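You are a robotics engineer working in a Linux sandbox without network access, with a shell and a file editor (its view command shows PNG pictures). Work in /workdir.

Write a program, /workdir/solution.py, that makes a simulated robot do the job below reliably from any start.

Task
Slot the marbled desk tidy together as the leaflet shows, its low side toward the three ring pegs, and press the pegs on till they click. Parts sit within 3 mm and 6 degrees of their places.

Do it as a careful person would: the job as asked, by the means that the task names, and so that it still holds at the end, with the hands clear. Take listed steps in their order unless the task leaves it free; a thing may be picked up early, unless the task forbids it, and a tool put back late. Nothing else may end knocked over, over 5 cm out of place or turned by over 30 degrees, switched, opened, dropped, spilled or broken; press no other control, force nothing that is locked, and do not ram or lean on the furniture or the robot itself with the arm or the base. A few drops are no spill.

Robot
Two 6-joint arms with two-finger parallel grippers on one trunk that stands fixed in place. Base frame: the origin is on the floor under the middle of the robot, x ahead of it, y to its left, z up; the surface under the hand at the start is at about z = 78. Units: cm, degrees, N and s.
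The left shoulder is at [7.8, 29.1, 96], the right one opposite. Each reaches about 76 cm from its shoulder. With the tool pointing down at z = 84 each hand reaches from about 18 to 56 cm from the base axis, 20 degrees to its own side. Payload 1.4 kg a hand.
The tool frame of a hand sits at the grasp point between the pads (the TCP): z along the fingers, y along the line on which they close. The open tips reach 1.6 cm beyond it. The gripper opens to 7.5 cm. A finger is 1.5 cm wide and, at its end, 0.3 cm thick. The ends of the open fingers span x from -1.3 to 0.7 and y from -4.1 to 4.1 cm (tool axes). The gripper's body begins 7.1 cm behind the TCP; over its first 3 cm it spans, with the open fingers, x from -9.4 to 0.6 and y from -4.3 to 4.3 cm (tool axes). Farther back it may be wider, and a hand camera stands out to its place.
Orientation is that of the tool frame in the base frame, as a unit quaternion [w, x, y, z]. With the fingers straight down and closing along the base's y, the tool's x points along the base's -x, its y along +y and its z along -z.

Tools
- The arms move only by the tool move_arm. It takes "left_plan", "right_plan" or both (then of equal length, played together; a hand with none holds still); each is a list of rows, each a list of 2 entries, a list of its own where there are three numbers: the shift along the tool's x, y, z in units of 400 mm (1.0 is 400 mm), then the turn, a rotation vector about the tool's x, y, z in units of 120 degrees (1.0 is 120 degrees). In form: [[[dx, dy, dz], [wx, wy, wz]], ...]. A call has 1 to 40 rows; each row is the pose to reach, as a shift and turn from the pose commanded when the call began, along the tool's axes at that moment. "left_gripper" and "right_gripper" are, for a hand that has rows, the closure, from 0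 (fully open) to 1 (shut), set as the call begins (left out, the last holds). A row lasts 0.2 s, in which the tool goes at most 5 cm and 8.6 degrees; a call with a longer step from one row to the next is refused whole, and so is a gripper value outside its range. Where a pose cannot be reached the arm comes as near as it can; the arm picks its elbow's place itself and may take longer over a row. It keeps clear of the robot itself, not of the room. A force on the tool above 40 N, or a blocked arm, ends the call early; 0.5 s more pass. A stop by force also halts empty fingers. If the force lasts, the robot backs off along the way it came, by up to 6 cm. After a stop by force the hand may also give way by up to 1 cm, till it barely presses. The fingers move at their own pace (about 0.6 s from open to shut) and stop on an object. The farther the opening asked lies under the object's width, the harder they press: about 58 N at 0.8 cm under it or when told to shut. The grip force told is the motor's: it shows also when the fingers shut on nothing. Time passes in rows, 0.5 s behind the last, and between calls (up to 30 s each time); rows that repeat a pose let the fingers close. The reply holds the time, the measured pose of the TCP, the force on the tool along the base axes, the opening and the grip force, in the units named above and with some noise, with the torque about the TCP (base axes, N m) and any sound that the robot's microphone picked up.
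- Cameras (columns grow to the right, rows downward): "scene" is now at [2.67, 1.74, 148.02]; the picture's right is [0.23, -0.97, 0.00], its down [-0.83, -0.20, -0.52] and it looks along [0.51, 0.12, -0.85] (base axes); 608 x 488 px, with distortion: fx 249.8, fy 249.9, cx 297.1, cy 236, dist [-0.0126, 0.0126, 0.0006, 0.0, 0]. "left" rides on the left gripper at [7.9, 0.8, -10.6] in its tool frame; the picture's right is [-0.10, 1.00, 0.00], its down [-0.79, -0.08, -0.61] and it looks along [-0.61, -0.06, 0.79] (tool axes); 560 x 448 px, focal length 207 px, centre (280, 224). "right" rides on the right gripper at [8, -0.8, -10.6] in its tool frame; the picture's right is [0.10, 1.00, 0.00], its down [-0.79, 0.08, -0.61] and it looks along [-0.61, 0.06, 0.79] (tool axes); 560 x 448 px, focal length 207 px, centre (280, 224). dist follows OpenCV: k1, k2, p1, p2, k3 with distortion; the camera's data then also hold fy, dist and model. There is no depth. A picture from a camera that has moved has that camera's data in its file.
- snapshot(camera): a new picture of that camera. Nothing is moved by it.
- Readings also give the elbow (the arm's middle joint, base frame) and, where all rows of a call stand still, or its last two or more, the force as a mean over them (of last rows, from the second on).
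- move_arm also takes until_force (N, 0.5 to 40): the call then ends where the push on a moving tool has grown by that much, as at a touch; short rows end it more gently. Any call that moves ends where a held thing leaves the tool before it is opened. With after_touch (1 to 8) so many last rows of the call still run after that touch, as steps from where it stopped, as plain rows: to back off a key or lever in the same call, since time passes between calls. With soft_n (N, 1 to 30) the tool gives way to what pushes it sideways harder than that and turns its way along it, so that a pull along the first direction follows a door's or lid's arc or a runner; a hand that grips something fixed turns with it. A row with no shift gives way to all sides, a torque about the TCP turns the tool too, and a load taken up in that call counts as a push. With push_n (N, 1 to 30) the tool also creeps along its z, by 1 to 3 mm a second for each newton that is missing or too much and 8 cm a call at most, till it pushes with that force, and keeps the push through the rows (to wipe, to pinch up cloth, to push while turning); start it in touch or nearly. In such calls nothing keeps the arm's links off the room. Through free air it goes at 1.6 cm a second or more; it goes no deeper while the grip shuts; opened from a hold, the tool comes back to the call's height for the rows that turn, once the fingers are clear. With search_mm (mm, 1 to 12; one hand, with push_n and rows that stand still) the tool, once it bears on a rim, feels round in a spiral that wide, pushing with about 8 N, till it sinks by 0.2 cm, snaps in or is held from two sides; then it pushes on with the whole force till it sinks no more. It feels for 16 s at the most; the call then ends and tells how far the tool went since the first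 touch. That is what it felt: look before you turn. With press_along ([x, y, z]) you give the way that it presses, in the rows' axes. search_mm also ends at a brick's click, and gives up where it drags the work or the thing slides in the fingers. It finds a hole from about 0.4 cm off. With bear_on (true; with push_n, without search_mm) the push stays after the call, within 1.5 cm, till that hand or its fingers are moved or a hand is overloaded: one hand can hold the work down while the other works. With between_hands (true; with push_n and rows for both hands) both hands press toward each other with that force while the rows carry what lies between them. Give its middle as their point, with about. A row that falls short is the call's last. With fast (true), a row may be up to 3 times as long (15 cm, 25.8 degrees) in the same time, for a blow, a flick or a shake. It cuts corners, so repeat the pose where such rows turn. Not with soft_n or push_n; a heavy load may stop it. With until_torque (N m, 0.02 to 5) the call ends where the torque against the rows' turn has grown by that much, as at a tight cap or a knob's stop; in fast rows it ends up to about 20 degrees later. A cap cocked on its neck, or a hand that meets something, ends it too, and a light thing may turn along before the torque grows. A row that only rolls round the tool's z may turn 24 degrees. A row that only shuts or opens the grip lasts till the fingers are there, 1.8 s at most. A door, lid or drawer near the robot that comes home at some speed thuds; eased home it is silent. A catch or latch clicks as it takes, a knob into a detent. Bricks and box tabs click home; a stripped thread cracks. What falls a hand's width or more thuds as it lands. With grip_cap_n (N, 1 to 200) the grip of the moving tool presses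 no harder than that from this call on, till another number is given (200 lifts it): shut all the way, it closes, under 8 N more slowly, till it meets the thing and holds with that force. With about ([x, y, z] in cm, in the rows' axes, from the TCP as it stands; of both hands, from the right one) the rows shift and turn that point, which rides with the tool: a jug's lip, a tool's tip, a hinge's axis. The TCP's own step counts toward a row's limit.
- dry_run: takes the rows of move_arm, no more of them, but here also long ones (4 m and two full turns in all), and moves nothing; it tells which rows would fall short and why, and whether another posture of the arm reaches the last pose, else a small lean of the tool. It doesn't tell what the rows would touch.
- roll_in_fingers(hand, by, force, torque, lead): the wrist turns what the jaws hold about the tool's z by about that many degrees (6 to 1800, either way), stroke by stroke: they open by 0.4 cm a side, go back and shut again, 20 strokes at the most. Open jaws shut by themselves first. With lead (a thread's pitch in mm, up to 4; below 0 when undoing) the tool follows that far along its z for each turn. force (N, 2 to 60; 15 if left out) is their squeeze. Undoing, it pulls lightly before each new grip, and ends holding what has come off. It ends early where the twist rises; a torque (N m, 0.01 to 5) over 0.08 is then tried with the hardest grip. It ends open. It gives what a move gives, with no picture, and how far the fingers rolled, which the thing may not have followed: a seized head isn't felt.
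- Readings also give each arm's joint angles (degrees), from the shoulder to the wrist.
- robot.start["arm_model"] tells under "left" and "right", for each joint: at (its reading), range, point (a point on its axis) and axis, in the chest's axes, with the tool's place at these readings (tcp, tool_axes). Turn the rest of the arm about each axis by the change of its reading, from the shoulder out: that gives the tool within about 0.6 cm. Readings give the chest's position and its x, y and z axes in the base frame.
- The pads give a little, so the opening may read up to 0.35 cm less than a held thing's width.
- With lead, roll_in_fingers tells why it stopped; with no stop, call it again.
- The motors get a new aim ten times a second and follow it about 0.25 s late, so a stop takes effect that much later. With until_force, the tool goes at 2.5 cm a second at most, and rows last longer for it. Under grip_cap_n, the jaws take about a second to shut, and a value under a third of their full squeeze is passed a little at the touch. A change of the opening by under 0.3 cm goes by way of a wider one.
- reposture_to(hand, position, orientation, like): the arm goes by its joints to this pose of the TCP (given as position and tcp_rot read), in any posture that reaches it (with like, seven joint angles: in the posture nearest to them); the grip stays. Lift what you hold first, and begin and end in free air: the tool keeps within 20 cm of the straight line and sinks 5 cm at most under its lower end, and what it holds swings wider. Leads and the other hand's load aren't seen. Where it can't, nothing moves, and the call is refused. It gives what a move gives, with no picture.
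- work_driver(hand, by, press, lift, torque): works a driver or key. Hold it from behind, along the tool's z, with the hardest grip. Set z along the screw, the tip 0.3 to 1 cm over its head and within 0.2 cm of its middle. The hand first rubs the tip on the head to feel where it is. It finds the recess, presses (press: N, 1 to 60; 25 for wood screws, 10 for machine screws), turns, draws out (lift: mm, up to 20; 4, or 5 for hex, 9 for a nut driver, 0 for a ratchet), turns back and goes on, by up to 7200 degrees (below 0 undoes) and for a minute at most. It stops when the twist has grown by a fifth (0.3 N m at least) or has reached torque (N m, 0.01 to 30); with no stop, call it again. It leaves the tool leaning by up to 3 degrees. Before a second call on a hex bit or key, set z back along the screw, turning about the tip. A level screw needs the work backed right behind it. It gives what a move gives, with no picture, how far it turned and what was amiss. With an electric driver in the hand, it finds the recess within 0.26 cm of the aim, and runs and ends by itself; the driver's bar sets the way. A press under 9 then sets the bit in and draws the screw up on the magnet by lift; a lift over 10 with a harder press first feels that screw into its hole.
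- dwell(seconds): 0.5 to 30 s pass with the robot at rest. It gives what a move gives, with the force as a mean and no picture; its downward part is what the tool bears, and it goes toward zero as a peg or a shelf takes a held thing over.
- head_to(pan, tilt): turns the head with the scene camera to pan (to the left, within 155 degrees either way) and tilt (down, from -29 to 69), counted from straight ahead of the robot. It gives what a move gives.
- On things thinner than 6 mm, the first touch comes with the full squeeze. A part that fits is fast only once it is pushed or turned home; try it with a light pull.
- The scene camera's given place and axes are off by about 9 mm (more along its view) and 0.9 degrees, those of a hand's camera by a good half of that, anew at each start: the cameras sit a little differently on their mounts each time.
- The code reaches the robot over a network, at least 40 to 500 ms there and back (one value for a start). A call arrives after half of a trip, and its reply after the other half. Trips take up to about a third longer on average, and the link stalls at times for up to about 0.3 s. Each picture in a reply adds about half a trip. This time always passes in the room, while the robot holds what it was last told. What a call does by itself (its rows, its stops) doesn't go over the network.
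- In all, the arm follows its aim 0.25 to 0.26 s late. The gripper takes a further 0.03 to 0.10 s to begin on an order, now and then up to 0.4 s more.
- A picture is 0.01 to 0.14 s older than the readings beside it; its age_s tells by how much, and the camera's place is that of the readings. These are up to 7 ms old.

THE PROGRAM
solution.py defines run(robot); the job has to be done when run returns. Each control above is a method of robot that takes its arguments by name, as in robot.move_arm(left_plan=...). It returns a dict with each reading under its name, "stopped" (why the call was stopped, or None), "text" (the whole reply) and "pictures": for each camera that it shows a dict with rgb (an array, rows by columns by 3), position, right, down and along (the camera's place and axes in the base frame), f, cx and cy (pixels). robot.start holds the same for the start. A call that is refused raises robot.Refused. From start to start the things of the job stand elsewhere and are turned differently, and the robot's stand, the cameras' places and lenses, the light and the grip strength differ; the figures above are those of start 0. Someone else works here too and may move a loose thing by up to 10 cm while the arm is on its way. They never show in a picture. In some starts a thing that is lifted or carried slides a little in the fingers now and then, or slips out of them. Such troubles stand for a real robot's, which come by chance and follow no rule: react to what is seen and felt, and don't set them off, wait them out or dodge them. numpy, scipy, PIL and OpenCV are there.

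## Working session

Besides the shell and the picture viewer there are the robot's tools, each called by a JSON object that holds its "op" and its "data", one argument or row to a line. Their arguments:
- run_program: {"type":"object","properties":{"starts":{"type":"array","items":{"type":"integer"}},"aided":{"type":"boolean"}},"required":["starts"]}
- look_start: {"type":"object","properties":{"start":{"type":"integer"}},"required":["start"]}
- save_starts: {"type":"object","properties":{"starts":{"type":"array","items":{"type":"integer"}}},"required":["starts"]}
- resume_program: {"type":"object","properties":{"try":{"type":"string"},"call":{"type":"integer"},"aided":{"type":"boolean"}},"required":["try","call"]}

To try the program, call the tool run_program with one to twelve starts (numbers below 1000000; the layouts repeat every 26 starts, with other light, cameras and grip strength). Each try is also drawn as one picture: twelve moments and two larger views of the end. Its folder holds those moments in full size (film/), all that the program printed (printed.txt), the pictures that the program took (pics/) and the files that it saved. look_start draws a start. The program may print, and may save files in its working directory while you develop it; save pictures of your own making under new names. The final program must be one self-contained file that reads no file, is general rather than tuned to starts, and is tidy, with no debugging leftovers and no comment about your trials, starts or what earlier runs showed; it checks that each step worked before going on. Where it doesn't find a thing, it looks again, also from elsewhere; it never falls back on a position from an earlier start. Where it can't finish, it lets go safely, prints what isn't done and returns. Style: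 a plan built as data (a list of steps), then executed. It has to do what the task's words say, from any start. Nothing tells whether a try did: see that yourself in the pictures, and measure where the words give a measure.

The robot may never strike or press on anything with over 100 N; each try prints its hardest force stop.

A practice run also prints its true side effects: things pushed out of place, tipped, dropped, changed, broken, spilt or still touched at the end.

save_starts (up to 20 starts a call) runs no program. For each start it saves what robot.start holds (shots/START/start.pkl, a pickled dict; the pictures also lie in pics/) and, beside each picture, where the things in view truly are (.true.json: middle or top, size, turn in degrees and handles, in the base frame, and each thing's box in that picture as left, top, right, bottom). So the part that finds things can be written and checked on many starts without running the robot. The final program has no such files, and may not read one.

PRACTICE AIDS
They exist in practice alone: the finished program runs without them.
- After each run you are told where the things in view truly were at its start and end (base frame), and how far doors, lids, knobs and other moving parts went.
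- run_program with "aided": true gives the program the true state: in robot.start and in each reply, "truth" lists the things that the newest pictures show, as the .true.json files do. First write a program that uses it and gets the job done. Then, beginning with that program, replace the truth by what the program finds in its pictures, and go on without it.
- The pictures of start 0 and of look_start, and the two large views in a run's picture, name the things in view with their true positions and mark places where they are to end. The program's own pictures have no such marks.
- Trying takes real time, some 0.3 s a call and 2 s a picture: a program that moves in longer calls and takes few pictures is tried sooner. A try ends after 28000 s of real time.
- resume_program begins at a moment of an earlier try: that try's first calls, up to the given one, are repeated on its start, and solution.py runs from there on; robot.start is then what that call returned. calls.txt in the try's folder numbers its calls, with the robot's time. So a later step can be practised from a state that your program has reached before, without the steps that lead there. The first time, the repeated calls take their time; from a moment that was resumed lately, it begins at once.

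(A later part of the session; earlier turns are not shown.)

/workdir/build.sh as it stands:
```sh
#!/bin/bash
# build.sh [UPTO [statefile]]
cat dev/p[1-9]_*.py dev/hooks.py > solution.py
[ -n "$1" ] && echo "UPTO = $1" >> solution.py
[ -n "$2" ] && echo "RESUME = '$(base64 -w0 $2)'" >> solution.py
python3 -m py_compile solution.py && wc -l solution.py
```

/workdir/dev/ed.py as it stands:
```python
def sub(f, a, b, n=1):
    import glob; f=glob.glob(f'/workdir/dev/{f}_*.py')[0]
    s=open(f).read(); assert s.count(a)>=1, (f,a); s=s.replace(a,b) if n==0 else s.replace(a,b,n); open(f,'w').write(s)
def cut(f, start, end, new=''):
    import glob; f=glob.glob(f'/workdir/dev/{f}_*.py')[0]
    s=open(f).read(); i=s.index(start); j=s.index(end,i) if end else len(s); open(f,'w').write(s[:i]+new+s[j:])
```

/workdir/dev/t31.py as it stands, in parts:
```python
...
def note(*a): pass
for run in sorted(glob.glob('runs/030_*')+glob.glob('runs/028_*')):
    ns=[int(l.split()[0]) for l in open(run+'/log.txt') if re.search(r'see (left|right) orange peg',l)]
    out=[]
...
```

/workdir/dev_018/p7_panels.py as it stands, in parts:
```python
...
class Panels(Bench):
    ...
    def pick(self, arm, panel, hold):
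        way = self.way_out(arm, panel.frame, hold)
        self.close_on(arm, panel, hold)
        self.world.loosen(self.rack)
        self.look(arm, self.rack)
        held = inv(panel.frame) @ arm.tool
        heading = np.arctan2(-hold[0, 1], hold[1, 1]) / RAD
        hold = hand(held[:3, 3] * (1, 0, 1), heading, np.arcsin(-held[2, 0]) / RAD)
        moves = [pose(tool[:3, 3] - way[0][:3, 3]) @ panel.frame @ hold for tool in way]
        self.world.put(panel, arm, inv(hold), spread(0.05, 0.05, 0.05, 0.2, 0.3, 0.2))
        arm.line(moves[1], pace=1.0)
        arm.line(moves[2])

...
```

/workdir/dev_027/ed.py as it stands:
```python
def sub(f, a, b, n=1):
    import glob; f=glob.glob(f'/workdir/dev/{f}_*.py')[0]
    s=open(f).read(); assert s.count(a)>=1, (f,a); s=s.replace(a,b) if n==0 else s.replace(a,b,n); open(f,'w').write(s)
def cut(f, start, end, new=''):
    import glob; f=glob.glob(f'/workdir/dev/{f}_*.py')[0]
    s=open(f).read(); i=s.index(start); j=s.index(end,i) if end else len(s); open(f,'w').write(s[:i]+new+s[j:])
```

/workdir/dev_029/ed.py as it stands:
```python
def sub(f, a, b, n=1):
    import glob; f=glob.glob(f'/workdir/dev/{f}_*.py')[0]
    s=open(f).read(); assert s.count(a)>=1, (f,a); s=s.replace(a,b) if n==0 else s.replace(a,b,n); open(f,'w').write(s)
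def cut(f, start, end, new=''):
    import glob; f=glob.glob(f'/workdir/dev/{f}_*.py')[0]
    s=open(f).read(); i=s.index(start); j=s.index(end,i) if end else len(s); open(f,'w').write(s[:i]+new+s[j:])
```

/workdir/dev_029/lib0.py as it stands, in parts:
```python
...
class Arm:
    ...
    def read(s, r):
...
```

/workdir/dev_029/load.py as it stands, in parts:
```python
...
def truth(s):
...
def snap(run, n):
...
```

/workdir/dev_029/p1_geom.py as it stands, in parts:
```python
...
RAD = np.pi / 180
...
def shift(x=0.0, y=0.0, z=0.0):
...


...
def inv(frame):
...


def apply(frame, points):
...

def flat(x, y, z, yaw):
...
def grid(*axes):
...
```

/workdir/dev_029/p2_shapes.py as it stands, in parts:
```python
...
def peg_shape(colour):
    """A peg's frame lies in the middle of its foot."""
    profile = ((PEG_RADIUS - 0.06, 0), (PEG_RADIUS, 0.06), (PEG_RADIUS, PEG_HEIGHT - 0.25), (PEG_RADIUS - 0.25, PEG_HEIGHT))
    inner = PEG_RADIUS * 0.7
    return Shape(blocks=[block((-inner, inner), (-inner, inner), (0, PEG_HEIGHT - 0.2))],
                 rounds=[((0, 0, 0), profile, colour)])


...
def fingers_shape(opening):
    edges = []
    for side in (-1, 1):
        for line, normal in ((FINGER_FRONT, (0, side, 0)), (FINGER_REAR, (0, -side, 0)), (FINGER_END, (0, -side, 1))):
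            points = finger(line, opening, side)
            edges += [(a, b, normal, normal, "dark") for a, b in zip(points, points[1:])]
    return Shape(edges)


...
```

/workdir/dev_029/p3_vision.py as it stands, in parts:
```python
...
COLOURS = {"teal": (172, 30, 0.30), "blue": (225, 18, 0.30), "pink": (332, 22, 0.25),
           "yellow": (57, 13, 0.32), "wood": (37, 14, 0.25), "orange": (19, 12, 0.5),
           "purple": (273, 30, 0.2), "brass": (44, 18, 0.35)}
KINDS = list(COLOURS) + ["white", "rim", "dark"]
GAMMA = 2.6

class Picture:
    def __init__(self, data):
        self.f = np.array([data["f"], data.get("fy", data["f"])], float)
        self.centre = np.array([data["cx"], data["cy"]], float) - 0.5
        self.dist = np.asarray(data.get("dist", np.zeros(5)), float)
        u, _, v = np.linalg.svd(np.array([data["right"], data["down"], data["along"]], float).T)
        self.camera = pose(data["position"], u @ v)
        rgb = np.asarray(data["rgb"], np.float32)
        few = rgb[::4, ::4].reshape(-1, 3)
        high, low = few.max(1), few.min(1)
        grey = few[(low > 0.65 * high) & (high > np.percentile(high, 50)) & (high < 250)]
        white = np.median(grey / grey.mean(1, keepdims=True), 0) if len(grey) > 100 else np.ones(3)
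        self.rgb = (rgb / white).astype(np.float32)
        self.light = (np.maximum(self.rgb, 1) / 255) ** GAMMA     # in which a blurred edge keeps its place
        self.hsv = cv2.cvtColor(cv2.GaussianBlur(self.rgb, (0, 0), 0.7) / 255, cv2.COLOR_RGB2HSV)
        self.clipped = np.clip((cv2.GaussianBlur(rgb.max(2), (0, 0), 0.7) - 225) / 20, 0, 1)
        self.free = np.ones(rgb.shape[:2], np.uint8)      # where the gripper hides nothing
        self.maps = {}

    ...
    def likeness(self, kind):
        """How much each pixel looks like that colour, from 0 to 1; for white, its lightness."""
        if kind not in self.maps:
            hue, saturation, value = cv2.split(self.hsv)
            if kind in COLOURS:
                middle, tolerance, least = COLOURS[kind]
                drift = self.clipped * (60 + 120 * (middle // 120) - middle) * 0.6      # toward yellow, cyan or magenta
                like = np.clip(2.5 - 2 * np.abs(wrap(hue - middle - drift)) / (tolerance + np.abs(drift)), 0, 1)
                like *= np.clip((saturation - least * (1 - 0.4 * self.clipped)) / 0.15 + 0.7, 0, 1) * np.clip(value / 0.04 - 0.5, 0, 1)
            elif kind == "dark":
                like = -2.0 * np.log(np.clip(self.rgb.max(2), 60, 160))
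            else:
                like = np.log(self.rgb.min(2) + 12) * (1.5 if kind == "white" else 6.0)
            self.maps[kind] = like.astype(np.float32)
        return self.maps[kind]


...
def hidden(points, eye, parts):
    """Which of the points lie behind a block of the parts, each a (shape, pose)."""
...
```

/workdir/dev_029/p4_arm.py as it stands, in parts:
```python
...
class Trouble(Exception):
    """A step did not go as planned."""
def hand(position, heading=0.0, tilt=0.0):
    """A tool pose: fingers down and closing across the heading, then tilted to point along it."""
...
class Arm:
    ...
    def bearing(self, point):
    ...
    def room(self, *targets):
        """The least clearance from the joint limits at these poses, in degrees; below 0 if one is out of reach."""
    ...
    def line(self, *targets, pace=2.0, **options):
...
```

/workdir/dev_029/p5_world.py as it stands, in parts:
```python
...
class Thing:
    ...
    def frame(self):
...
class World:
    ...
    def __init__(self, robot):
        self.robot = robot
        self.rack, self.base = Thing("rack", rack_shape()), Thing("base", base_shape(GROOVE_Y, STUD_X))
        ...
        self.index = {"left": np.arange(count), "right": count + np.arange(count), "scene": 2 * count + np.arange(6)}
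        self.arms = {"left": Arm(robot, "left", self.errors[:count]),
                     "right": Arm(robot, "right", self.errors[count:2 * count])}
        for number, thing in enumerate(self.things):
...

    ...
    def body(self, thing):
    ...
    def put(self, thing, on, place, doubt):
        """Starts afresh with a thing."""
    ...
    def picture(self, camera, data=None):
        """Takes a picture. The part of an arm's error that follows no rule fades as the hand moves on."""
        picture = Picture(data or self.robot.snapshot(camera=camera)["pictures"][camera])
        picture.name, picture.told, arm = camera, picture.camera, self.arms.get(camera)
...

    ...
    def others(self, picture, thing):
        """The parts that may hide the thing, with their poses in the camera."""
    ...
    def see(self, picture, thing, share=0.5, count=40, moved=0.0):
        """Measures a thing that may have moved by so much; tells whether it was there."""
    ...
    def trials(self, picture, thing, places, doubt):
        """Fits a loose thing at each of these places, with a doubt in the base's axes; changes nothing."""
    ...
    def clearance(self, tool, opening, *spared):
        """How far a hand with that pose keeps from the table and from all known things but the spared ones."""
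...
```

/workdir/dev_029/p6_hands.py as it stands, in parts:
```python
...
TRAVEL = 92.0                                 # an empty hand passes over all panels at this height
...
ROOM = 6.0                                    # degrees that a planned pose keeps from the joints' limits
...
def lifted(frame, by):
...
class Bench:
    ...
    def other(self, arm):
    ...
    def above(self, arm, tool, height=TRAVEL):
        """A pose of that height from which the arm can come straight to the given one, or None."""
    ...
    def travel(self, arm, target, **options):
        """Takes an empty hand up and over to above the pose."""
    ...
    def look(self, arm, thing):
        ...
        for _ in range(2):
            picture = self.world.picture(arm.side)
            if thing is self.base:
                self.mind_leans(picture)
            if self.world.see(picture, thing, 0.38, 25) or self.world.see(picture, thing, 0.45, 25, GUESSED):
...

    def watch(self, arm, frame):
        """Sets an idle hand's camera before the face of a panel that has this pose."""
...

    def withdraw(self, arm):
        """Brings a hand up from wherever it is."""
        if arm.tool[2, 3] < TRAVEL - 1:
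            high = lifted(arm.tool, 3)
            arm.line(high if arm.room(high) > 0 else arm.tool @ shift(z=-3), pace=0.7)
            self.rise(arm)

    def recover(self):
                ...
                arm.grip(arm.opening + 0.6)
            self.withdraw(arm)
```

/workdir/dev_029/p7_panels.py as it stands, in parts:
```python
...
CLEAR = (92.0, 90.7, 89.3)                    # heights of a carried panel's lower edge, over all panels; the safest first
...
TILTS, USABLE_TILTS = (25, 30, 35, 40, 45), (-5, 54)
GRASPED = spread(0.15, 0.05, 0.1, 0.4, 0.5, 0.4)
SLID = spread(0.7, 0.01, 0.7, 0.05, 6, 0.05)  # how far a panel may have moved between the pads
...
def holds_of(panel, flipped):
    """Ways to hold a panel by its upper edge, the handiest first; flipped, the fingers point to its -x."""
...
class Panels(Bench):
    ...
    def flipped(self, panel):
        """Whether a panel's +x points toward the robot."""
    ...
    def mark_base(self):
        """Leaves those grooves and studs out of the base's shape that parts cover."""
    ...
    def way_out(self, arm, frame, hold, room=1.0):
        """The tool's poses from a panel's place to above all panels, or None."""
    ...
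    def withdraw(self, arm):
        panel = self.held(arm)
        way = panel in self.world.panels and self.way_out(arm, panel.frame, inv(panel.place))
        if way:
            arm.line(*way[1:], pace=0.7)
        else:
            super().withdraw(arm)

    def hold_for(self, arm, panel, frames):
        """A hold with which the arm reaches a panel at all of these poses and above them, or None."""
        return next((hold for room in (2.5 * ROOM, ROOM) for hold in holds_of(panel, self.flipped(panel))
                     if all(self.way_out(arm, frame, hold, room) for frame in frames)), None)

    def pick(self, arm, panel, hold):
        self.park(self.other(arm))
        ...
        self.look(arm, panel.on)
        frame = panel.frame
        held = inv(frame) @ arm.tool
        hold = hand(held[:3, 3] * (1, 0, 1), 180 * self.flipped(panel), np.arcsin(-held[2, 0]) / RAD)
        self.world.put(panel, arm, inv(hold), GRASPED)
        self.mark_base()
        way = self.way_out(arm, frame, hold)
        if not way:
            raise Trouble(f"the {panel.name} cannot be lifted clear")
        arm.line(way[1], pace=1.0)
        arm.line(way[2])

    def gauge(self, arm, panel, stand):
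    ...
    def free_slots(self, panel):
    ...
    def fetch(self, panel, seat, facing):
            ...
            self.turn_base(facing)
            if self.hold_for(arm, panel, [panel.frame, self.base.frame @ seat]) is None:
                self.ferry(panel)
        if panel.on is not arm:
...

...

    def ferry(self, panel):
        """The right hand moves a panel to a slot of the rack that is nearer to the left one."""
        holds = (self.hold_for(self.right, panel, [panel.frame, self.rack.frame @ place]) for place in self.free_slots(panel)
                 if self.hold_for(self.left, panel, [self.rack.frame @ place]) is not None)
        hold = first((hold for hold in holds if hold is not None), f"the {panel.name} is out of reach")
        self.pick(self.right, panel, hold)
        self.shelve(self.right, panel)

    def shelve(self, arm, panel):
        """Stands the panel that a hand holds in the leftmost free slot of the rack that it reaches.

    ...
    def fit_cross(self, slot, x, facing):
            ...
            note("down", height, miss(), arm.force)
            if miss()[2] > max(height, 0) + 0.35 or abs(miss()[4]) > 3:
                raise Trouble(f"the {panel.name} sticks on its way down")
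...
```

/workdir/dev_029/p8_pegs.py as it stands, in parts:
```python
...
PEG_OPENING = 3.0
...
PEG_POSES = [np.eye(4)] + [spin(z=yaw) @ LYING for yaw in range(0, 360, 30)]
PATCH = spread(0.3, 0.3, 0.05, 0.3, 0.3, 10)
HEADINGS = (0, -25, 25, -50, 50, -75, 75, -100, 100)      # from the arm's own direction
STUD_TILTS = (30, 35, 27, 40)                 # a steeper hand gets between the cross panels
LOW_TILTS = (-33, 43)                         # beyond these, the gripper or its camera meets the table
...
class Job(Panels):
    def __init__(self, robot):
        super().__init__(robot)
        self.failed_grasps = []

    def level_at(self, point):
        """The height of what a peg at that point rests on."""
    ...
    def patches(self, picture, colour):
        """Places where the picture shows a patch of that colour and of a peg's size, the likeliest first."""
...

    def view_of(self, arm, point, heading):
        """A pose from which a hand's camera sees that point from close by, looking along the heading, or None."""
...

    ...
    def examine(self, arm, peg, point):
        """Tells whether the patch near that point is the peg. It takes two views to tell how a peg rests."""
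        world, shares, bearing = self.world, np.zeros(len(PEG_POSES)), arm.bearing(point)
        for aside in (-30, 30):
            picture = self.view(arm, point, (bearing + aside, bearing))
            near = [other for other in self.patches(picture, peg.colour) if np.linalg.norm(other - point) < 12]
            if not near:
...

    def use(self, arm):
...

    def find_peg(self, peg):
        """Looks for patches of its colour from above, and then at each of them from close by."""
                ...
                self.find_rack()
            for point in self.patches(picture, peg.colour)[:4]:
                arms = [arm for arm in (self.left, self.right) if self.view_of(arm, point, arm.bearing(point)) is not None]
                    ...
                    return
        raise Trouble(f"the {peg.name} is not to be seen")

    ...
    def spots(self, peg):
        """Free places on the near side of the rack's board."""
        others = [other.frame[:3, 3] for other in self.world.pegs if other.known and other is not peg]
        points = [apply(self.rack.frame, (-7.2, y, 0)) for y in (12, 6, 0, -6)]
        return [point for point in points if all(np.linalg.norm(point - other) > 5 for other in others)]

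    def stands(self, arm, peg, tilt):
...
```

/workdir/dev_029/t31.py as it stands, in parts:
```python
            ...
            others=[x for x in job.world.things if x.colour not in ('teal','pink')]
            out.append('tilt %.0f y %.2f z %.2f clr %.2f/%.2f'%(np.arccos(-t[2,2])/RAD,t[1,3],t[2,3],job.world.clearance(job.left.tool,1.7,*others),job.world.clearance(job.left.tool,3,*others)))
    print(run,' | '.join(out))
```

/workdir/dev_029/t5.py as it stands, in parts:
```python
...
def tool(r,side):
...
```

```bash
cd /workdir && cat > /tmp/e1.py <<'E'
exec(open('dev/ed.py').read())
# white balance from all pictures of a camera
sub('p3','''class Picture:
    def __init__(self, data):
''','''class Picture:
    """One picture. The list whites gathers the colour cast that the same camera has shown so far."""

    def __init__(self, data, whites=None):
''')
sub('p3','''        white = np.median(grey / grey.mean(1, keepdims=True), 0) if len(grey) > 100 else np.ones(3)
        self.rgb = (rgb / white).astype(np.float32)
''','''        whites = [] if whites is None else whites
        whites.append(np.median(grey / grey.mean(1, keepdims=True), 0) if len(grey) > 100 else np.ones(3))
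        self.rgb = (rgb / np.median(whites, 0)).astype(np.float32)
''')
sub('p5','''        picture = Picture(data or self.robot.snapshot(camera=camera)["pictures"][camera])''',
 '''        picture = Picture(data or self.robot.snapshot(camera=camera)["pictures"][camera], self.whites[camera])''')
sub('p5','''        self.arms = {"left"''','''        self.whites = {camera: [] for camera in self.index}
        self.arms = {"left"''')
# orange against wood
sub('p3','''KINDS = list(COLOURS) + ["white", "rim", "dark"]''','''KINDS = list(COLOURS) + ["white", "rim", "dark", "red"]''')
sub('p3','''            elif kind == "dark":''','''            elif kind == "red":      # sets orange off from wood
                red, green, _ = cv2.split(cv2.GaussianBlur(self.rgb, (0, 0), 0.7) + 10)
                like = self.likeness("orange") + 2 * np.log(red / green).clip(0, 0.6)
            elif kind == "dark":''')
sub('p2','''rounds=[((0, 0, 0), profile, colour)])''','''rounds=[((0, 0, 0), profile, "red" if colour == "orange" else colour)])''')
# lifting
sub('p7','''        way = panel in self.world.panels and self.way_out(arm, panel.frame, inv(panel.place))
        if way:
            arm.line(*way[1:], pace=0.7)
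        else:
            super().withdraw(arm)
''','''        if panel not in self.world.panels:
            super().withdraw(arm)
        elif panel.frame[2, 3] < CLEAR[-1] - 0.5:
            arm.line(*self.lift(arm, panel, inv(panel.place)), pace=0.7)
''')
sub('p7','''    def withdraw(self, arm):
        panel''','''    def lift(self, arm, panel, hold):
        """The tool's poses that bring a panel, within its own plane, from where it is to above all others."""
        way = self.way_out(arm, panel.frame, hold, -1)
        if not way:
            raise Trouble(f"the {panel.name} cannot be lifted clear")
        return way[1:]

    def withdraw(self, arm):
        panel''')
sub('p7','''        frame = panel.frame
        held = inv(frame) @ arm.tool
''','''        held = inv(panel.frame) @ arm.tool
''')
sub('p7','''        self.world.put(panel, arm, inv(hold), GRASPED)
        self.mark_base()
        way = self.way_out(arm, frame, hold)
        if not way:
            raise Trouble(f"the {panel.name} cannot be lifted clear")
        arm.line(way[1], pace=1.0)
        arm.line(way[2])
''','''        free, high = self.lift(arm, panel, hold)
        self.world.put(panel, arm, inv(hold), GRASPED)
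        self.mark_base()
        arm.line(free, pace=1.0)
        arm.line(high)
''')
sub('p7','''        arm.line(way[2])
        self.watch(self.other(arm), panel.frame)''','''        self.withdraw(arm)
        arm.line(way[2])
        self.watch(self.other(arm), panel.frame)''')
sub('p7','''for room in (2.5 * ROOM, ROOM) for hold''','''for room in (2.5 * ROOM, 1.5 * ROOM) for hold''')
sub('p7','''max(height, 0) + 0.35''','''max(height, 0) + 0.5''')
sub('p6','''            high = lifted(arm.tool, 3)
            arm.line(high if arm.room(high) > 0 else arm.tool @ shift(z=-3), pace=0.7)
''','''            highs = (lifted(arm.tool, by) for by in (4.5, 3))
            arm.line(next((high for high in highs if arm.room(high) > 0), arm.tool @ shift(z=-4.5)), pace=0.7)
''')
E
python3 /tmp/e1.py && cat dev/t29.py | head -40 && python3 dev/t29.py 2>&1 | tail -30
```

```text
exec(open('dev/load.py').read())
def note(*a): pass
def setup(s):
    job=Job(Fake(pickle.load(open(f'shots/{s}/start.pkl','rb')))); w=job.world; T=truth(s)
    r=[t for t in T if t['name']=='panel board'][0]
    w.put(w.rack,None,flat(*r['centre'][:2],78.9,r['yaw']+90),GUESSED)
    return job
for s in map(int,sys.argv[1:]):
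    job=setup(s); w=job.world; out=[]; t0=time.time(); L=job.left
    for name,action,*d in PLAN[1:8]:
        w.put(w.base,None,flat(*job.home(),79.5,L.bearing(job.home())+d[-1]-90),GUESSED)
        if action is Job.fit_long: panel,seat=job.long_panel(d[0]),groove_seat(d[0])
        else: panel,seat=w.panels[d[0]],flat(d[1],1.2,.05,90)
        f=''
        hold=job.hold_for(L,panel,[panel.frame,w.base.frame@seat])
        if hold is None:
            f='F'
            pl=next((p for p in job.free_slots(panel) if job.hold_for(L,panel,[w.rack.frame@p]) is not None and job.hold_for(job.right,panel,[panel.frame,w.rack.frame@p]) is not None),None)
            if pl is None: out.append('NONE'); continue
            panel.place=pl; hold=job.hold_for(L,panel,[panel.frame,w.base.frame@seat])
        a,b=job.way_out(L,panel.frame,hold),job.way_out(L,w.base.frame@seat,hold)
        d=lambda way:'%.0f/%.0f'%((way[2]@inv(hold))[2,3],np.linalg.norm((way[2]-way[0])[:2,3]))
        out.append(f+'t%d r%d '%(round(np.arcsin(abs(hold[0,2]))/RAD),L.room(*a,*b))+d(a)+' '+d(b))
        w.put(panel,w.base,seat,SLOTTED)
    print(s,' | '.join(out),'%.0fs'%(time.time()-t0),flush=True)
```

```bash
cd /workdir && (python3 dev/t29.py $(seq 0 12) > /tmp/a.txt 2>&1 & python3 dev/t29.py $(seq 13 25) > /tmp/b.txt 2>&1; wait; cat /tmp/a.txt /tmp/b.txt | cut -c1-200); python3 - <<'E'
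exec(open('/workdir/dev/load.py').read())
for s in range(26):
    T=truth(s); r=[t for t in T if t['name']=='panel board'][0]; R=flat(*r['centre'][:2],78.9,r['yaw']+90)
    print(s,[tuple(apply(inv(R),t['centre']).round(1).tolist()) for t in T if t['name']=='ring peg'])
E
```

```text
0 t25 r24 92/0 92/0 | t30 r13 92/9 92/0 | t25 r20 92/0 92/0 | t25 r14 92/6 92/0 | t25 r35 92/0 92/0 | t25 r28 92/0 92/0 | t40 r10 92/6 92/0 1s
1 t25 r24 92/0 92/0 | t30 r13 92/9 92/0 | t25 r20 92/0 92/0 | t25 r14 92/6 92/0 | t25 r35 92/0 92/0 | t25 r28 92/0 92/0 | t40 r10 92/6 92/0 1s
2 t35 r21 92/6 92/0 | Ft30 r15 92/6 92/0 | t45 r16 92/6 92/0 | Ft35 r22 92/6 92/0 | t25 r20 92/3 92/0 | t35 r20 92/6 92/0 | Ft25 r20 92/3 92/0 2s
3 t25 r22 92/0 92/0 | t40 r11 92/9 92/0 | t25 r16 92/0 92/0 | t25 r9 92/9 92/0 | t25 r32 92/0 92/0 | t25 r24 92/0 92/0 | Ft25 r32 92/0 92/0 1s
4 t25 r26 92/0 92/0 | t30 r9 92/3 92/0 | t25 r24 92/0 92/0 | t25 r13 92/0 92/0 | t25 r34 92/0 92/0 | t25 r28 92/0 92/0 | t40 r10 92/3 92/0 1s
5 t25 r9 92/6 92/0 | Ft25 r14 92/6 92/0 | t45 r10 92/3 92/0 | Ft30 r23 92/6 92/0 | t25 r21 92/0 92/0 | t25 r10 92/6 92/0 | Ft25 r21 92/0 92/0 2s
6 t40 r14 92/6 92/0 | Ft40 r20 92/6 92/0 | Ft35 r13 92/6 92/0 | Ft40 r15 92/6 92/0 | t25 r17 92/6 92/0 | t45 r18 92/6 92/0 | Ft25 r17 92/6 92/0 2s
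7 t25 r9 92/6 92/0 | Ft25 r14 92/6 92/0 | t45 r10 92/3 92/0 | Ft30 r23 92/6 92/0 | t25 r21 92/0 92/0 | t25 r10 92/6 92/0 | Ft25 r21 92/0 92/0 2s
8 t35 r11 92/9 92/0 | Ft30 r9 92/9 92/0 | Ft30 r11 92/6 92/0 | Ft35 r12 92/6 92/0 | t25 r12 92/0 92/0 | t40 r9 92/9 92/0 | Ft25 r12 92/0 92/0 2s
9 t25 r14 92/3 92/0 | Ft25 r19 92/3 92/0 | t30 r14 92/6 92/0 | t45 r13 92/6 92/0 | t25 r27 92/0 92/0 | t25 r17 92/3 92/0 | Ft25 r27 92/0 92/0 1s
10 t25 r27 92/0 92/0 | t25 r11 92/3 92/0 | t25 r27 92/0 92/0 | t25 r15 92/0 92/0 | t25 r35 92/0 92/0 | t25 r32 92/0 92/0 | t25 r10 92/6 92/0 1s
11 t25 r27 92/0 92/0 | t25 r11 92/3 92/0 | t25 r27 92/0 92/0 | t25 r13 92/0 92/0 | t25 r35 92/0 92/0 | t25 r32 92/0 92/0 | t25 r10 92/6 92/0 0s
12 t25 r14 92/3 92/0 | Ft25 r19 92/3 92/0 | t30 r16 92/6 92/0 | t45 r16 92/6 92/0 | t25 r27 92/0 92/0 | t25 r18 92/3 92/0 | Ft25 r27 92/0 92/0 1s
13 t25 r16 92/0 92/0 | Ft25 r20 92/0 92/0 | t25 r11 92/6 92/0 | t40 r14 92/9 92/0 | t25 r29 92/0 92/0 | t25 r17 92/0 92/0 | Ft25 r29 92/0 92/0 1s
14 t25 r10 92/0 92/0 | Ft25 r15 92/0 92/0 | t30 r12 92/6 92/0 | t45 r13 92/9 92/0 | t25 r27 92/0 92/0 | t25 r12 92/0 92/0 | Ft25 r27 92/0 92/0 1s
15 t40 r14 92/6 92/0 | Ft40 r20 92/6 92/0 | Ft35 r14 92/6 92/0 | Ft40 r16 92/6 92/0 | t25 r11 92/3 92/0 | t45 r18 92/6 92/0 | Ft25 r11 92/3 92/0 2s
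16 t25 r18 92/0 92/0 | t40 r11 92/6 92/0 | t25 r15 92/3 92/0 | t35 r20 92/6 92/0 | t25 r32 92/0 92/0 | t25 r23 92/0 92/0 | t45 r16 92/9 92/0 1s
17 t45 r12 92/6 92/0 | Ft45 r10 92/6 92/0 | Ft45 r16 92/6 92/0 | NONE | t30 r17 92/6 92/0 | Ft30 r17 92/6 92/0 | Ft30 r17 92/6 92/0 3s
18 t25 r28 92/0 92/0 | t25 r9 92/3 92/0 | t25 r27 92/0 92/0 | t25 r16 92/0 92/0 | t25 r36 92/0 92/0 | t25 r31 92/0 92/0 | t25 r9 92/12 92/0 1s
19 t25 r27 92/0 92/0 | t25 r15 92/3 92/0 | t25 r28 92/0 92/0 | t25 r18 92/0 92/0 | t25 r35 92/0 92/0 | t25 r33 92/0 92/0 | t25 r11 92/3 92/0 0s
20 t25 r13 92/0 92/0 | t45 r9 92/9 92/0 | t25 r12 92/6 92/0 | t40 r10 92/6 92/0 | t25 r29 92/0 92/0 | t25 r16 92/0 92/0 | Ft25 r29 92/0 92/0 1s
21 t25 r24 92/0 92/0 | t30 r12 92/9 92/0 | t25 r20 92/0 92/0 | t25 r14 92/6 92/0 | t25 r35 92/0 92/0 | t25 r27 92/0 92/0 | t40 r10 92/6 92/0 1s
22 t25 r27 92/0 92/0 | t25 r10 92/9 92/0 | t25 r25 92/0 92/0 | t25 r12 92/0 92/0 | t25 r35 92/0 92/0 | t25 r29 92/0 92/0 | t35 r11 92/6 92/0 1s
23 t25 r19 92/0 92/0 | t40 r20 92/6 92/0 | t25 r19 92/3 92/0 | t30 r15 92/6 92/0 | t25 r33 92/0 92/0 | t25 r25 92/0 92/0 | t45 r17 92/6 92/0 1s
24 t25 r15 92/3 92/0 | Ft25 r11 92/0 92/0 | t30 r16 92/6 92/0 | t45 r15 92/6 92/0 | t25 r28 92/0 92/0 | t25 r18 92/3 92/0 | Ft25 r28 92/0 92/0 1s
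25 t25 r12 92/0 92/0 | t45 r12 92/6 92/0 | t25 r17 92/6 92/0 | t40 r22 92/6 92/0 | t25 r30 92/0 92/0 | t25 r19 92/0 92/0 | Ft25 r28 92/0 92/0 1s
0 [(11.0, -5.0, 0.2), (-11.7, -6.6, 0.2), (-13.5, -11.9, 0.2)]
1 [(-11.9, -4.2, 0.2), (7.9, -17.5, 1.1), (-5.8, -15.6, 1.1)]
2 [(-13.1, 4.8, 0.2), (-14.3, -12.8, 0.2), (8.3, -13.9, 1.1)]
3 [(-11.3, -10.0, 0.2), (11.3, -10.4, 0.2), (-11.6, -16.6, 0.2)]
4 [(-7.8, -15.9, 1.1), (-3.6, -14.6, 1.1), (15.0, 9.3, 0.2)]
5 [(11.2, -5.3, 0.2), (-11.5, -5.3, 0.2), (2.9, -13.9, 1.1)]
6 [(-2.9, -14.4, 1.1), (12.5, -1.1, 0.2), (-8.9, -11.7, 1.1)]
7 [(-12.7, 1.5, 0.2), (-11.0, -7.9, 0.2), (-11.1, -15.2, 0.2)]
8 [(11.9, 8.1, 0.2), (-8.2, -2.4, 1.1), (8.4, -0.5, 1.1)]
9 [(14.4, -6.3, 0.2), (13.6, -2.0, 0.2), (-8.6, -3.8, 1.1)]
10 [(-11.8, -6.0, 0.2), (10.9, -15.3, 0.2), (-11.3, 8.8, 0.2)]
11 [(-7.6, -17.1, 1.1), (-11.9, 13.9, 0.2), (5.8, -16.1, 1.1)]
12 [(12.4, -12.2, 0.2), (11.8, -4.2, 0.2), (5.5, -16.1, 1.1)]
13 [(-5.0, -13.3, 1.1), (9.5, -9.9, 1.1), (5.3, 22.5, 0.2)]
14 [(-12.4, 5.0, 0.2), (11.0, -2.5, 0.0), (-14.1, -7.9, 0.2)]
15 [(8.7, 6.2, 1.1), (-13.8, 2.9, 0.2), (-13.7, -13.4, 0.2)]
16 [(-8.0, -13.1, 1.1), (11.3, -11.4, 0.2), (-11.6, 12.7, 0.2)]
17 [(-13.2, -0.2, 0.2), (9.0, -0.9, 1.1), (-12.6, -8.3, 0.2)]
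18 [(7.9, -9.4, 1.1), (12.6, -14.3, 0.2), (7.4, -15.8, 1.1)]
19 [(-11.5, 0.2, -0.1), (11.3, 3.4, 0.2), (-3.2, -16.8, 1.1)]
20 [(13.3, -4.6, 0.2), (1.0, -15.4, 1.1), (-8.2, -10.9, 1.1)]
21 [(-11.6, 10.2, 0.2), (-12.6, -17.1, 0.2), (-14.1, -8.7, 0.2)]
22 [(-13.2, -3.5, 0.2), (10.9, -15.4, 0.2), (-1.5, -14.2, 1.1)]
23 [(-4.4, -15.0, 1.1), (-0.3, -14.9, 1.1), (-12.1, -12.5, 0.2)]
24 [(11.3, -13.9, -0.1), (11.4, 3.8, 0.2), (-12.7, -3.4, 0.2)]
25 [(-9.5, -16.9, 1.1), (-14.1, -11.2, 0.2), (-13.3, -4.2, 0.2)]
```

```bash
cd /workdir && cat > /tmp/e2.py <<'E'
exec(open('dev/ed.py').read())
cut('p7','    def hold_for(','    def pick(','''    def hold_for(self, arm, panel, frames, rooms=EASY + TIGHT):
        """A hold with which the arm reaches a panel at all of these poses and above them, or None."""
        return next((hold for room in rooms for hold in holds_of(panel, self.flipped(panel))
                     if all(self.way_out(arm, frame, hold, room) for frame in frames)), None)

''')
sub('p7','''GRASPED = ''','''EASY, TIGHT = (2.5 * ROOM, 1.5 * ROOM), (ROOM, ROOM / 2)
GRASPED = ''')
sub('p7','''            if self.hold_for(arm, panel, [panel.frame, self.base.frame @ seat]) is None:
                self.ferry(panel)''','''            if self.hold_for(arm, panel, [panel.frame, self.base.frame @ seat], EASY) is None:
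                self.ferry(panel)''')
cut('p7','    def ferry(','    def shelve(','''    def ferry(self, panel):
        """The right hand moves a panel to a slot of the rack that is nearer to the left one, if there is any."""
        for frame in [self.rack.frame @ slot for slot in self.free_slots(panel) if slot[1, 3] > panel.place[1, 3] + 2]:
            hold = self.hold_for(self.right, panel, [panel.frame, frame])
            if hold is not None and self.hold_for(self.left, panel, [frame]) is not None:
                self.pick(self.right, panel, hold)
                return self.shelve(self.right, panel)

''')
# pegs
cut('p8','    def view_of(','        picture = self.world.picture(arm.side)\n        self.world.see(picture, self.rack)\n        return picture','''    def views(self, arm, point, headings):
        """Poses, looking along one of the headings, from which a hand's camera has a near and clear view of that point."""
        tidy = [(shape, self.base.frame @ place) for shape, place in self.world.body(self.base)]
        around = point + grid([-1, 1], [-1, 1], [0])
        for heading, tilt in grid(headings, (15, 25, 35, 45)):
            low = hand(point, heading, tilt) @ shift(z=-8)
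            if arm.room(low) > ROOM and (high := self.above(arm, low)) is not None:
                view = low if self.world.clearance(low, PEG_OPENING + 1) > 1.5 else high
                if not hidden(around, (view @ arm.mount)[:3, 3], tidy).any():
                    yield view

    def view(self, arm, point, headings):
        """A picture of that point from the first of the headings that gives a view."""
        view = next(self.views(arm, point, headings), None)
        if view is not None:
            self.travel(self.use(arm), view, opening=PEG_OPENING + 1)
            if view[2, 3] < TRAVEL - 0.5:
                arm.line(view)
''')
sub('p8','''        for aside in (-30, 30):
            picture = self.view(arm, point, (bearing + aside, bearing))
''','''        for side in (-1, 1):
            picture = self.view(arm, point, bearing + side * ASIDES)
''')
sub('p8','''STUD_TILTS = ''','''ASIDES = np.array([30, 15, 45, 0, -15, -30])  # of a view of a peg
STUD_TILTS = ''')
cut('p8','            for point in self.patches(picture, peg.colour)[:4]:','        raise Trouble(f"the {peg.name} is not to be seen")','''            patches = {colour: self.patches(picture, colour) for colour in ("orange", "purple")}
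            loose = [other.colour for other in self.world.pegs if other.on is not self.base]
            self.sighted = [point for colour, points in patches.items() for point in points[:loose.count(colour)]]
            for point in sorted(patches[peg.colour][:4], key=self.awkwardness):
                arms = [arm for arm in (self.left, self.right) if any(map(np.any, self.views(arm, point, arm.bearing(point) + ASIDES)))]
                arms.sort(key=lambda arm: np.linalg.norm(point - arm.points[0]) - 8 * (arm is self.left))
                if arms and self.examine(arms[self.awkwardness(point) % len(arms)], peg, point):
                    return
''')
sub('p8','''    def find_peg(self, peg):''','''    def awkwardness(self, point):
        """How often a peg near that point has seemed out of reach."""
        return sum(np.linalg.norm(point - other) < 3 for other in self.given_up)

    def find_peg(self, peg):''')
sub('p8','''        self.failed_grasps = []

    def level_at''','''        self.failed_grasps, self.sighted, self.given_up = [], [], []

    def level_at''')
sub('p8','''        others = [other.frame[:3, 3] for other in self.world.pegs if other.known and other is not peg]
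        points = [apply(self.rack.frame, (-7.2, y, 0)) for y in (12, 6, 0, -6)]
        return [point for point in points if all(np.linalg.norm(point - other) > 5 for other in others)]
''','''        others = self.sighted + [other.frame[:3, 3] for other in self.world.pegs if other.known and other is not peg]
        points = [apply(self.rack.frame, (-7.2, y, 0)) for y in (12, 15.5, 6, 0, -6)]
        return [point for point in points if all(np.linalg.norm((point - other)[:2]) > 4.5 for other in others)]
''')
sub('p8','''                self.failed_grasps = []
                raise Trouble(f"the {peg.name} is out of reach")''','''                self.given_up.append(peg.frame[:3, 3])
                self.failed_grasps, peg.place = [], None
                raise Trouble(f"the {peg.name} is out of reach")''')
sub('p8','''        self.failed_grasps = []
        held = ''','''        self.failed_grasps = []
        self.sighted = [point for point in self.sighted if np.linalg.norm(point - origin) > 3]
        held = ''')
E
python3 /tmp/e2.py && sed -i 's/hold=job.hold_for(L,panel,\[panel.frame,w.base.frame@seat\])$/hold=job.hold_for(L,panel,[panel.frame,w.base.frame@seat],EASY if not f else EASY+TIGHT)/' dev/t29.py && python3 dev/t29.py 17 15 6 8 | cut -c1-200; cat dev/t14.py
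```

```text
17 t45 r12 92/6 92/0 | Ft45 r10 92/6 92/0 | Ft45 r16 92/6 92/0 | Ft45 r8 92/9 92/0 | t30 r17 92/6 92/0 | Ft30 r17 92/6 92/0 | Ft30 r17 92/6 92/0 5s
15 t40 r14 92/6 92/0 | Ft40 r20 92/6 92/0 | Ft35 r14 92/6 92/0 | Ft40 r16 92/6 92/0 | t25 r11 92/3 92/0 | t45 r18 92/6 92/0 | Ft25 r11 92/3 92/0 2s
6 t40 r14 92/6 92/0 | Ft40 r20 92/6 92/0 | Ft35 r13 92/6 92/0 | Ft40 r15 92/6 92/0 | t25 r17 92/6 92/0 | t45 r18 92/6 92/0 | Ft25 r17 92/6 92/0 2s
8 t35 r11 92/9 92/0 | Ft30 r9 92/9 92/0 | Ft30 r11 92/6 92/0 | Ft35 r12 92/6 92/0 | t25 r12 92/0 92/0 | t40 r9 92/9 92/0 | Ft25 r12 92/0 92/0 2s
exec(open('dev/load.py').read())
def note(*a): pass
def setup(s):
    job=Job(Fake(pickle.load(open(f'shots/{s}/start.pkl','rb')))); w=job.world; T=truth(s)
    r=[t for t in T if t['name']=='panel board'][0]
    w.put(w.rack,None,flat(*r['centre'][:2],78.9,r['yaw']+90),GUESSED)
    w.put(w.base,None,flat(*job.home(),79.5,job.left.bearing(job.home())+STUDS_NEAR-90),GUESSED)
    for c in GROOVE_Y: w.put(job.long_panel(c),w.base,flat(0,GROOVE_Y[c],-.6,180),SLOTTED)
    for k,x in zip((0,2,4,6),LONG_SLOTS): w.put(w.panels[k],w.base,flat(x,1.2,0.05,90),SLOTTED)
    return job,T
if __name__=='__main__' and sys.argv[0].endswith('t14.py'):
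  for s in map(int,sys.argv[1:]) if len(sys.argv)>1 else range(26):
    job,T=setup(s); w=job.world
    seat=flat(0,STUD_Y,.1,90); peg=w.pegs[0]; out=[]; t0=time.time()
    tilts=[tilt for tilt in STUD_TILTS if all(job.left.room(w.base.frame@flat(x,STUD_Y,.1,90)@peg_hold(tilt))>ROOM for x in STUD_X)]
    for t in [t for t in T if t['name']=='ring peg']:
        c=t['centre']; fr=flat(*c[:2],job.level_at(c),0)
        g=next(job.grasps(job.left,peg,fr,tilts),None)
        if g: out.append('L%d/%d'%(g[1],wrap(yaw_of(g[0])-job.left.bearing(c))))
        else:
            g=next(job.ways_to_stand(peg,fr),None); out.append(g[0].side if g else 'NONE')
    print(s,tilts,out,'%.0fs'%(time.time()-t0),flush=True)
```

```bash
cd /workdir && python3 - <<'E'
exec(open('dev/ed.py').read())
sub('p8','''arms = [arm for arm in (self.left, self.right) if any(map(np.any, self.views(arm, point, arm.bearing(point) + ASIDES)))]''',
'''arms = [arm for arm in (self.left, self.right) if self.view_of(arm, point, arm.bearing(point) + ASIDES) is not None]''')
sub('p8','''    def views(self, arm, point, headings):
        """Poses, looking along one of the headings, from which a hand's camera has a near and clear view of that point."""''','''    def view_of(self, arm, point, headings):
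        """A pose, looking along one of the headings, from which a hand's camera has a clear view of that point, or None."""''')
sub('p8','''                    yield view
''','''                    return view
        return None
''')
sub('p8','''view = next(self.views(arm, point, headings), None)''','''view = self.view_of(arm, point, headings)''')
s=open('dev/load.py').read()
s=s.replace("    return job\ndef snap","    if not hasattr(job.world,'whites'): job.world.whites={c:[] for c in job.world.index}\n    for k in ('sighted','given_up'): job.__dict__.setdefault(k,[])\n    return job\ndef snap")
open('dev/load.py','w').write(s)
E
cat > dev/t33.py <<'E'
exec(open('dev/load.py').read())
import re
def note(*a): pass
for run in sorted(glob.glob('runs/030_*')):
    L=[l for l in open(run+'/log.txt')]
    ns=[(int(l.split()[0]),L[i+1]) for i,l in enumerate(L[:-1]) if 'patches orange' in l and 'examine' in L[i+1]]
    for n,l in ns[:6]:
        job,pic=snap(run[5:],n); w=job.world
        w.see(pic,job.rack)
        pts=job.patches(pic,'orange')
        tcp=(job.world.arms[pic.name].tool@shift(z=9))[:3,3]
        pt=min(pts,key=lambda p:np.linalg.norm((p-tcp)[:2]))
        peg=w.pegs[2]
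        places=[flat(*pt[:2],job.level_at(pt),0)@way for way in PEG_POSES]
        out=[]
        for kind in ('orange','red'):
            peg.shape.rounds=[r[:2]+(kind,) for r in peg.shape.rounds]
            sh=np.array([f.share for f in w.trials(pic,peg,places,PATCH)])
            out+=['%.2f/%.2f'%(sh[0],sh[1:].max())]
        print(run[5:],n,pt.round(1),out,flush=True)
E
python3 dev/t33.py; python3 - <<'E'
exec(open('/workdir/dev/load.py').read())
def note(*a): pass
job,pic=snap('030_start117',368)
pt=np.array([45.9,12.6,79.1])
for arm in (job.left,job.right):
  for side in (-1,1):
    v=job.view_of(arm,pt,arm.bearing(pt)+side*ASIDES); print(arm.side,side,None if v is None else (v[:3,3],np.arctan2(-v[0,1],v[1,1])/RAD-arm.bearing(pt)))
E
```

```text
030_start104 303 [53.6 -8.7 79.1] ['0.96/0.91', '0.96/0.90']
030_start104 307 [53.5 -8.5 79.1] ['0.93/0.94', '0.93/0.91']
030_start104 379 [ 29.  -15.6  79.1] ['1.00/0.97', '1.00/0.97']
030_start104 383 [ 29.  -15.7  79.1] ['1.00/0.97', '1.00/0.97']
030_start106 441 [ 36.  -10.3  79.1] ['1.00/0.88', '1.00/0.91']
030_start106 445 [ 36.  -10.3  79.1] ['1.00/0.88', '1.00/0.88']
030_start106 571 [ 57.  -29.8  80. ] ['1.00/0.85', '1.00/0.88']
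030_start106 575 [ 56.9 -29.8  80. ] ['1.00/0.94', '1.00/0.97']
030_start106 603 [42.2 -3.2 80. ] ['1.00/0.91', '1.00/0.97']
030_start106 607 [42.1 -3.3 80. ] ['1.00/0.88', '1.00/0.91']
030_start108 291 [48.4  4.8 79.1] ['0.97/0.91', '0.97/0.94']
030_start108 295 [48.5  5.  79.1] ['1.00/0.94', '1.00/0.94']
030_start108 370 [ 25.9 -20.8  80. ] ['0.97/0.82', '0.97/0.94']
030_start108 374 [ 25.8 -20.8  80. ] ['0.93/0.94', '0.93/0.94']
030_start110 447 [ 37.7 -32.5  80. ] ['0.90/0.91', '0.90/0.91']
030_start110 451 [ 37.7 -32.5  80. ] ['0.97/0.94', '0.97/0.94']
030_start110 479 [41.1 -9.  80. ] ['0.93/0.94', '0.93/1.00']
030_start110 483 [41.  -9.2 80. ] ['0.90/0.94', '0.90/1.00']
030_start110 617 [ 43.6 -35.6  80. ] ['0.93/0.85', '0.97/0.88']
030_start110 621 [ 43.5 -35.5  80. ] ['0.90/0.91', '1.00/1.00']
030_start113 359 [ 38.  -14.4  80. ] ['1.00/0.91', '0.97/0.94']
030_start113 363 [ 37.9 -14.4  80. ] ['1.00/1.00', '0.97/1.00']
030_start113 377 [ 60.8 -18.4  79.1] ['1.00/0.93', '1.00/0.97']
030_start113 381 [ 61.  -18.2  79.1] ['0.91/0.77', '1.00/0.87']
030_start113 408 [40.4  1.2 80. ] ['1.00/0.94', '1.00/0.97']
030_start113 412 [40.4  1.2 80. ] ['0.90/0.85', '0.87/0.81']
030_start117 371 [46.7 12.6 79.1] ['0.36/1.00', '0.71/1.00']
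030_start117 374 [45.9 12.5 79.1] ['0.88/0.89', '0.96/0.89']
030_start118 355 [ 29.2 -20.3  79.1] ['1.00/0.91', '1.00/0.91']
030_start118 359 [ 29.2 -20.3  79.1] ['1.00/0.88', '1.00/0.91']
030_start118 509 [30.4 -7.4 79.1] ['1.00/0.88', '1.00/0.88']
030_start118 513 [30.4 -7.4 79.1] ['0.97/0.91', '0.97/0.91']
030_start119 454 [ 36.3 -33.3  79.1] ['1.00/0.97', '1.00/0.97']
030_start119 458 [ 36.3 -33.2  79.1] ['1.00/0.97', '1.00/0.97']
030_start119 486 [42.7 -7.9 80. ] ['0.97/0.88', '0.97/0.94']
030_start119 490 [42.5 -7.9 80. ] ['0.90/0.88', '0.87/0.88']
030_start119 575 [ 58.4 -13.2  80. ] ['0.94/0.94', '0.97/0.97']
030_start119 579 [ 58.5 -13.3  80. ] ['1.00/0.97', '1.00/0.94']
030_start121 473 [ 36.2 -30.8  79.1] ['1.00/0.91', '1.00/0.91']
030_start121 477 [ 36.2 -30.7  79.1] ['1.00/0.97', '1.00/0.97']
030_start121 504 [ 41.5 -10.4  80. ] ['0.77/0.72', '0.83/0.81']
030_start121 508 [ 41.3 -10.3  80. ] ['0.40/0.62', '0.67/0.74']
030_start121 514 [ 35.5 -22.4  79.1] ['1.00/0.88', '1.00/0.91']
030_start121 518 [ 35.6 -22.5  79.1] ['1.00/0.79', '1.00/0.79']
030_start123 309 [30.8  2.8 79.1] ['0.27/0.88', '0.27/0.88']
030_start123 313 [30.8  2.8 79.1] ['0.60/1.00', '0.63/1.00']
030_start123 352 [35.7  8.1 80. ] ['0.53/0.83', '0.63/0.97']
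030_start123 356 [35.7  7.9 80. ] ['0.33/0.75', '0.37/0.75']
030_start123 388 [35.7 14.1 80. ] ['0.60/0.62', '0.60/0.67']
030_start123 392 [36.2 14.1 80. ] ['0.97/0.97', '0.97/1.00']
030_start128 363 [ 34.4 -11.8  79.1] ['1.00/0.88', '1.00/0.88']
030_start128 367 [ 34.4 -11.9  79.1] ['1.00/0.91', '1.00/0.88']
030_start128 474 [ 58.4 -22.3  79.1] ['0.67/1.00', '0.67/1.00']
030_start128 478 [ 58.5 -22.3  79.1] ['0.40/1.00', '0.43/1.00']
030_start128 519 [39.9 -8.5 80. ] ['0.43/1.00', '0.47/1.00']
030_start128 523 [39.9 -8.8 80. ] ['0.87/0.94', '0.93/0.97']
030_start129 315 [35.5 -8.7 79.1] ['1.00/0.97', '1.00/0.97']
030_start129 319 [35.5 -8.7 79.1] ['1.00/0.94', '1.00/1.00']
030_start129 407 [ 39.4 -21.3  80. ] ['1.00/1.00', '1.00/1.00']
030_start129 411 [ 39.2 -21.3  80. ] ['1.00/0.97', '0.97/0.97']
left -1 (array([45.14, 14.53, 86.83]), np.float64(-44.99999999999999))
left 1 (array([42.47, 12.21, 92.  ]), np.float64(30.0))
right -1 (array([42.66, 11.62, 86.35]), np.float64(-30.0))
right 1 (array([45.13,  9.31, 86.35]), np.float64(30.0))
```

```bash
cd /workdir && ./build.sh
```

```text
2060 solution.py
```

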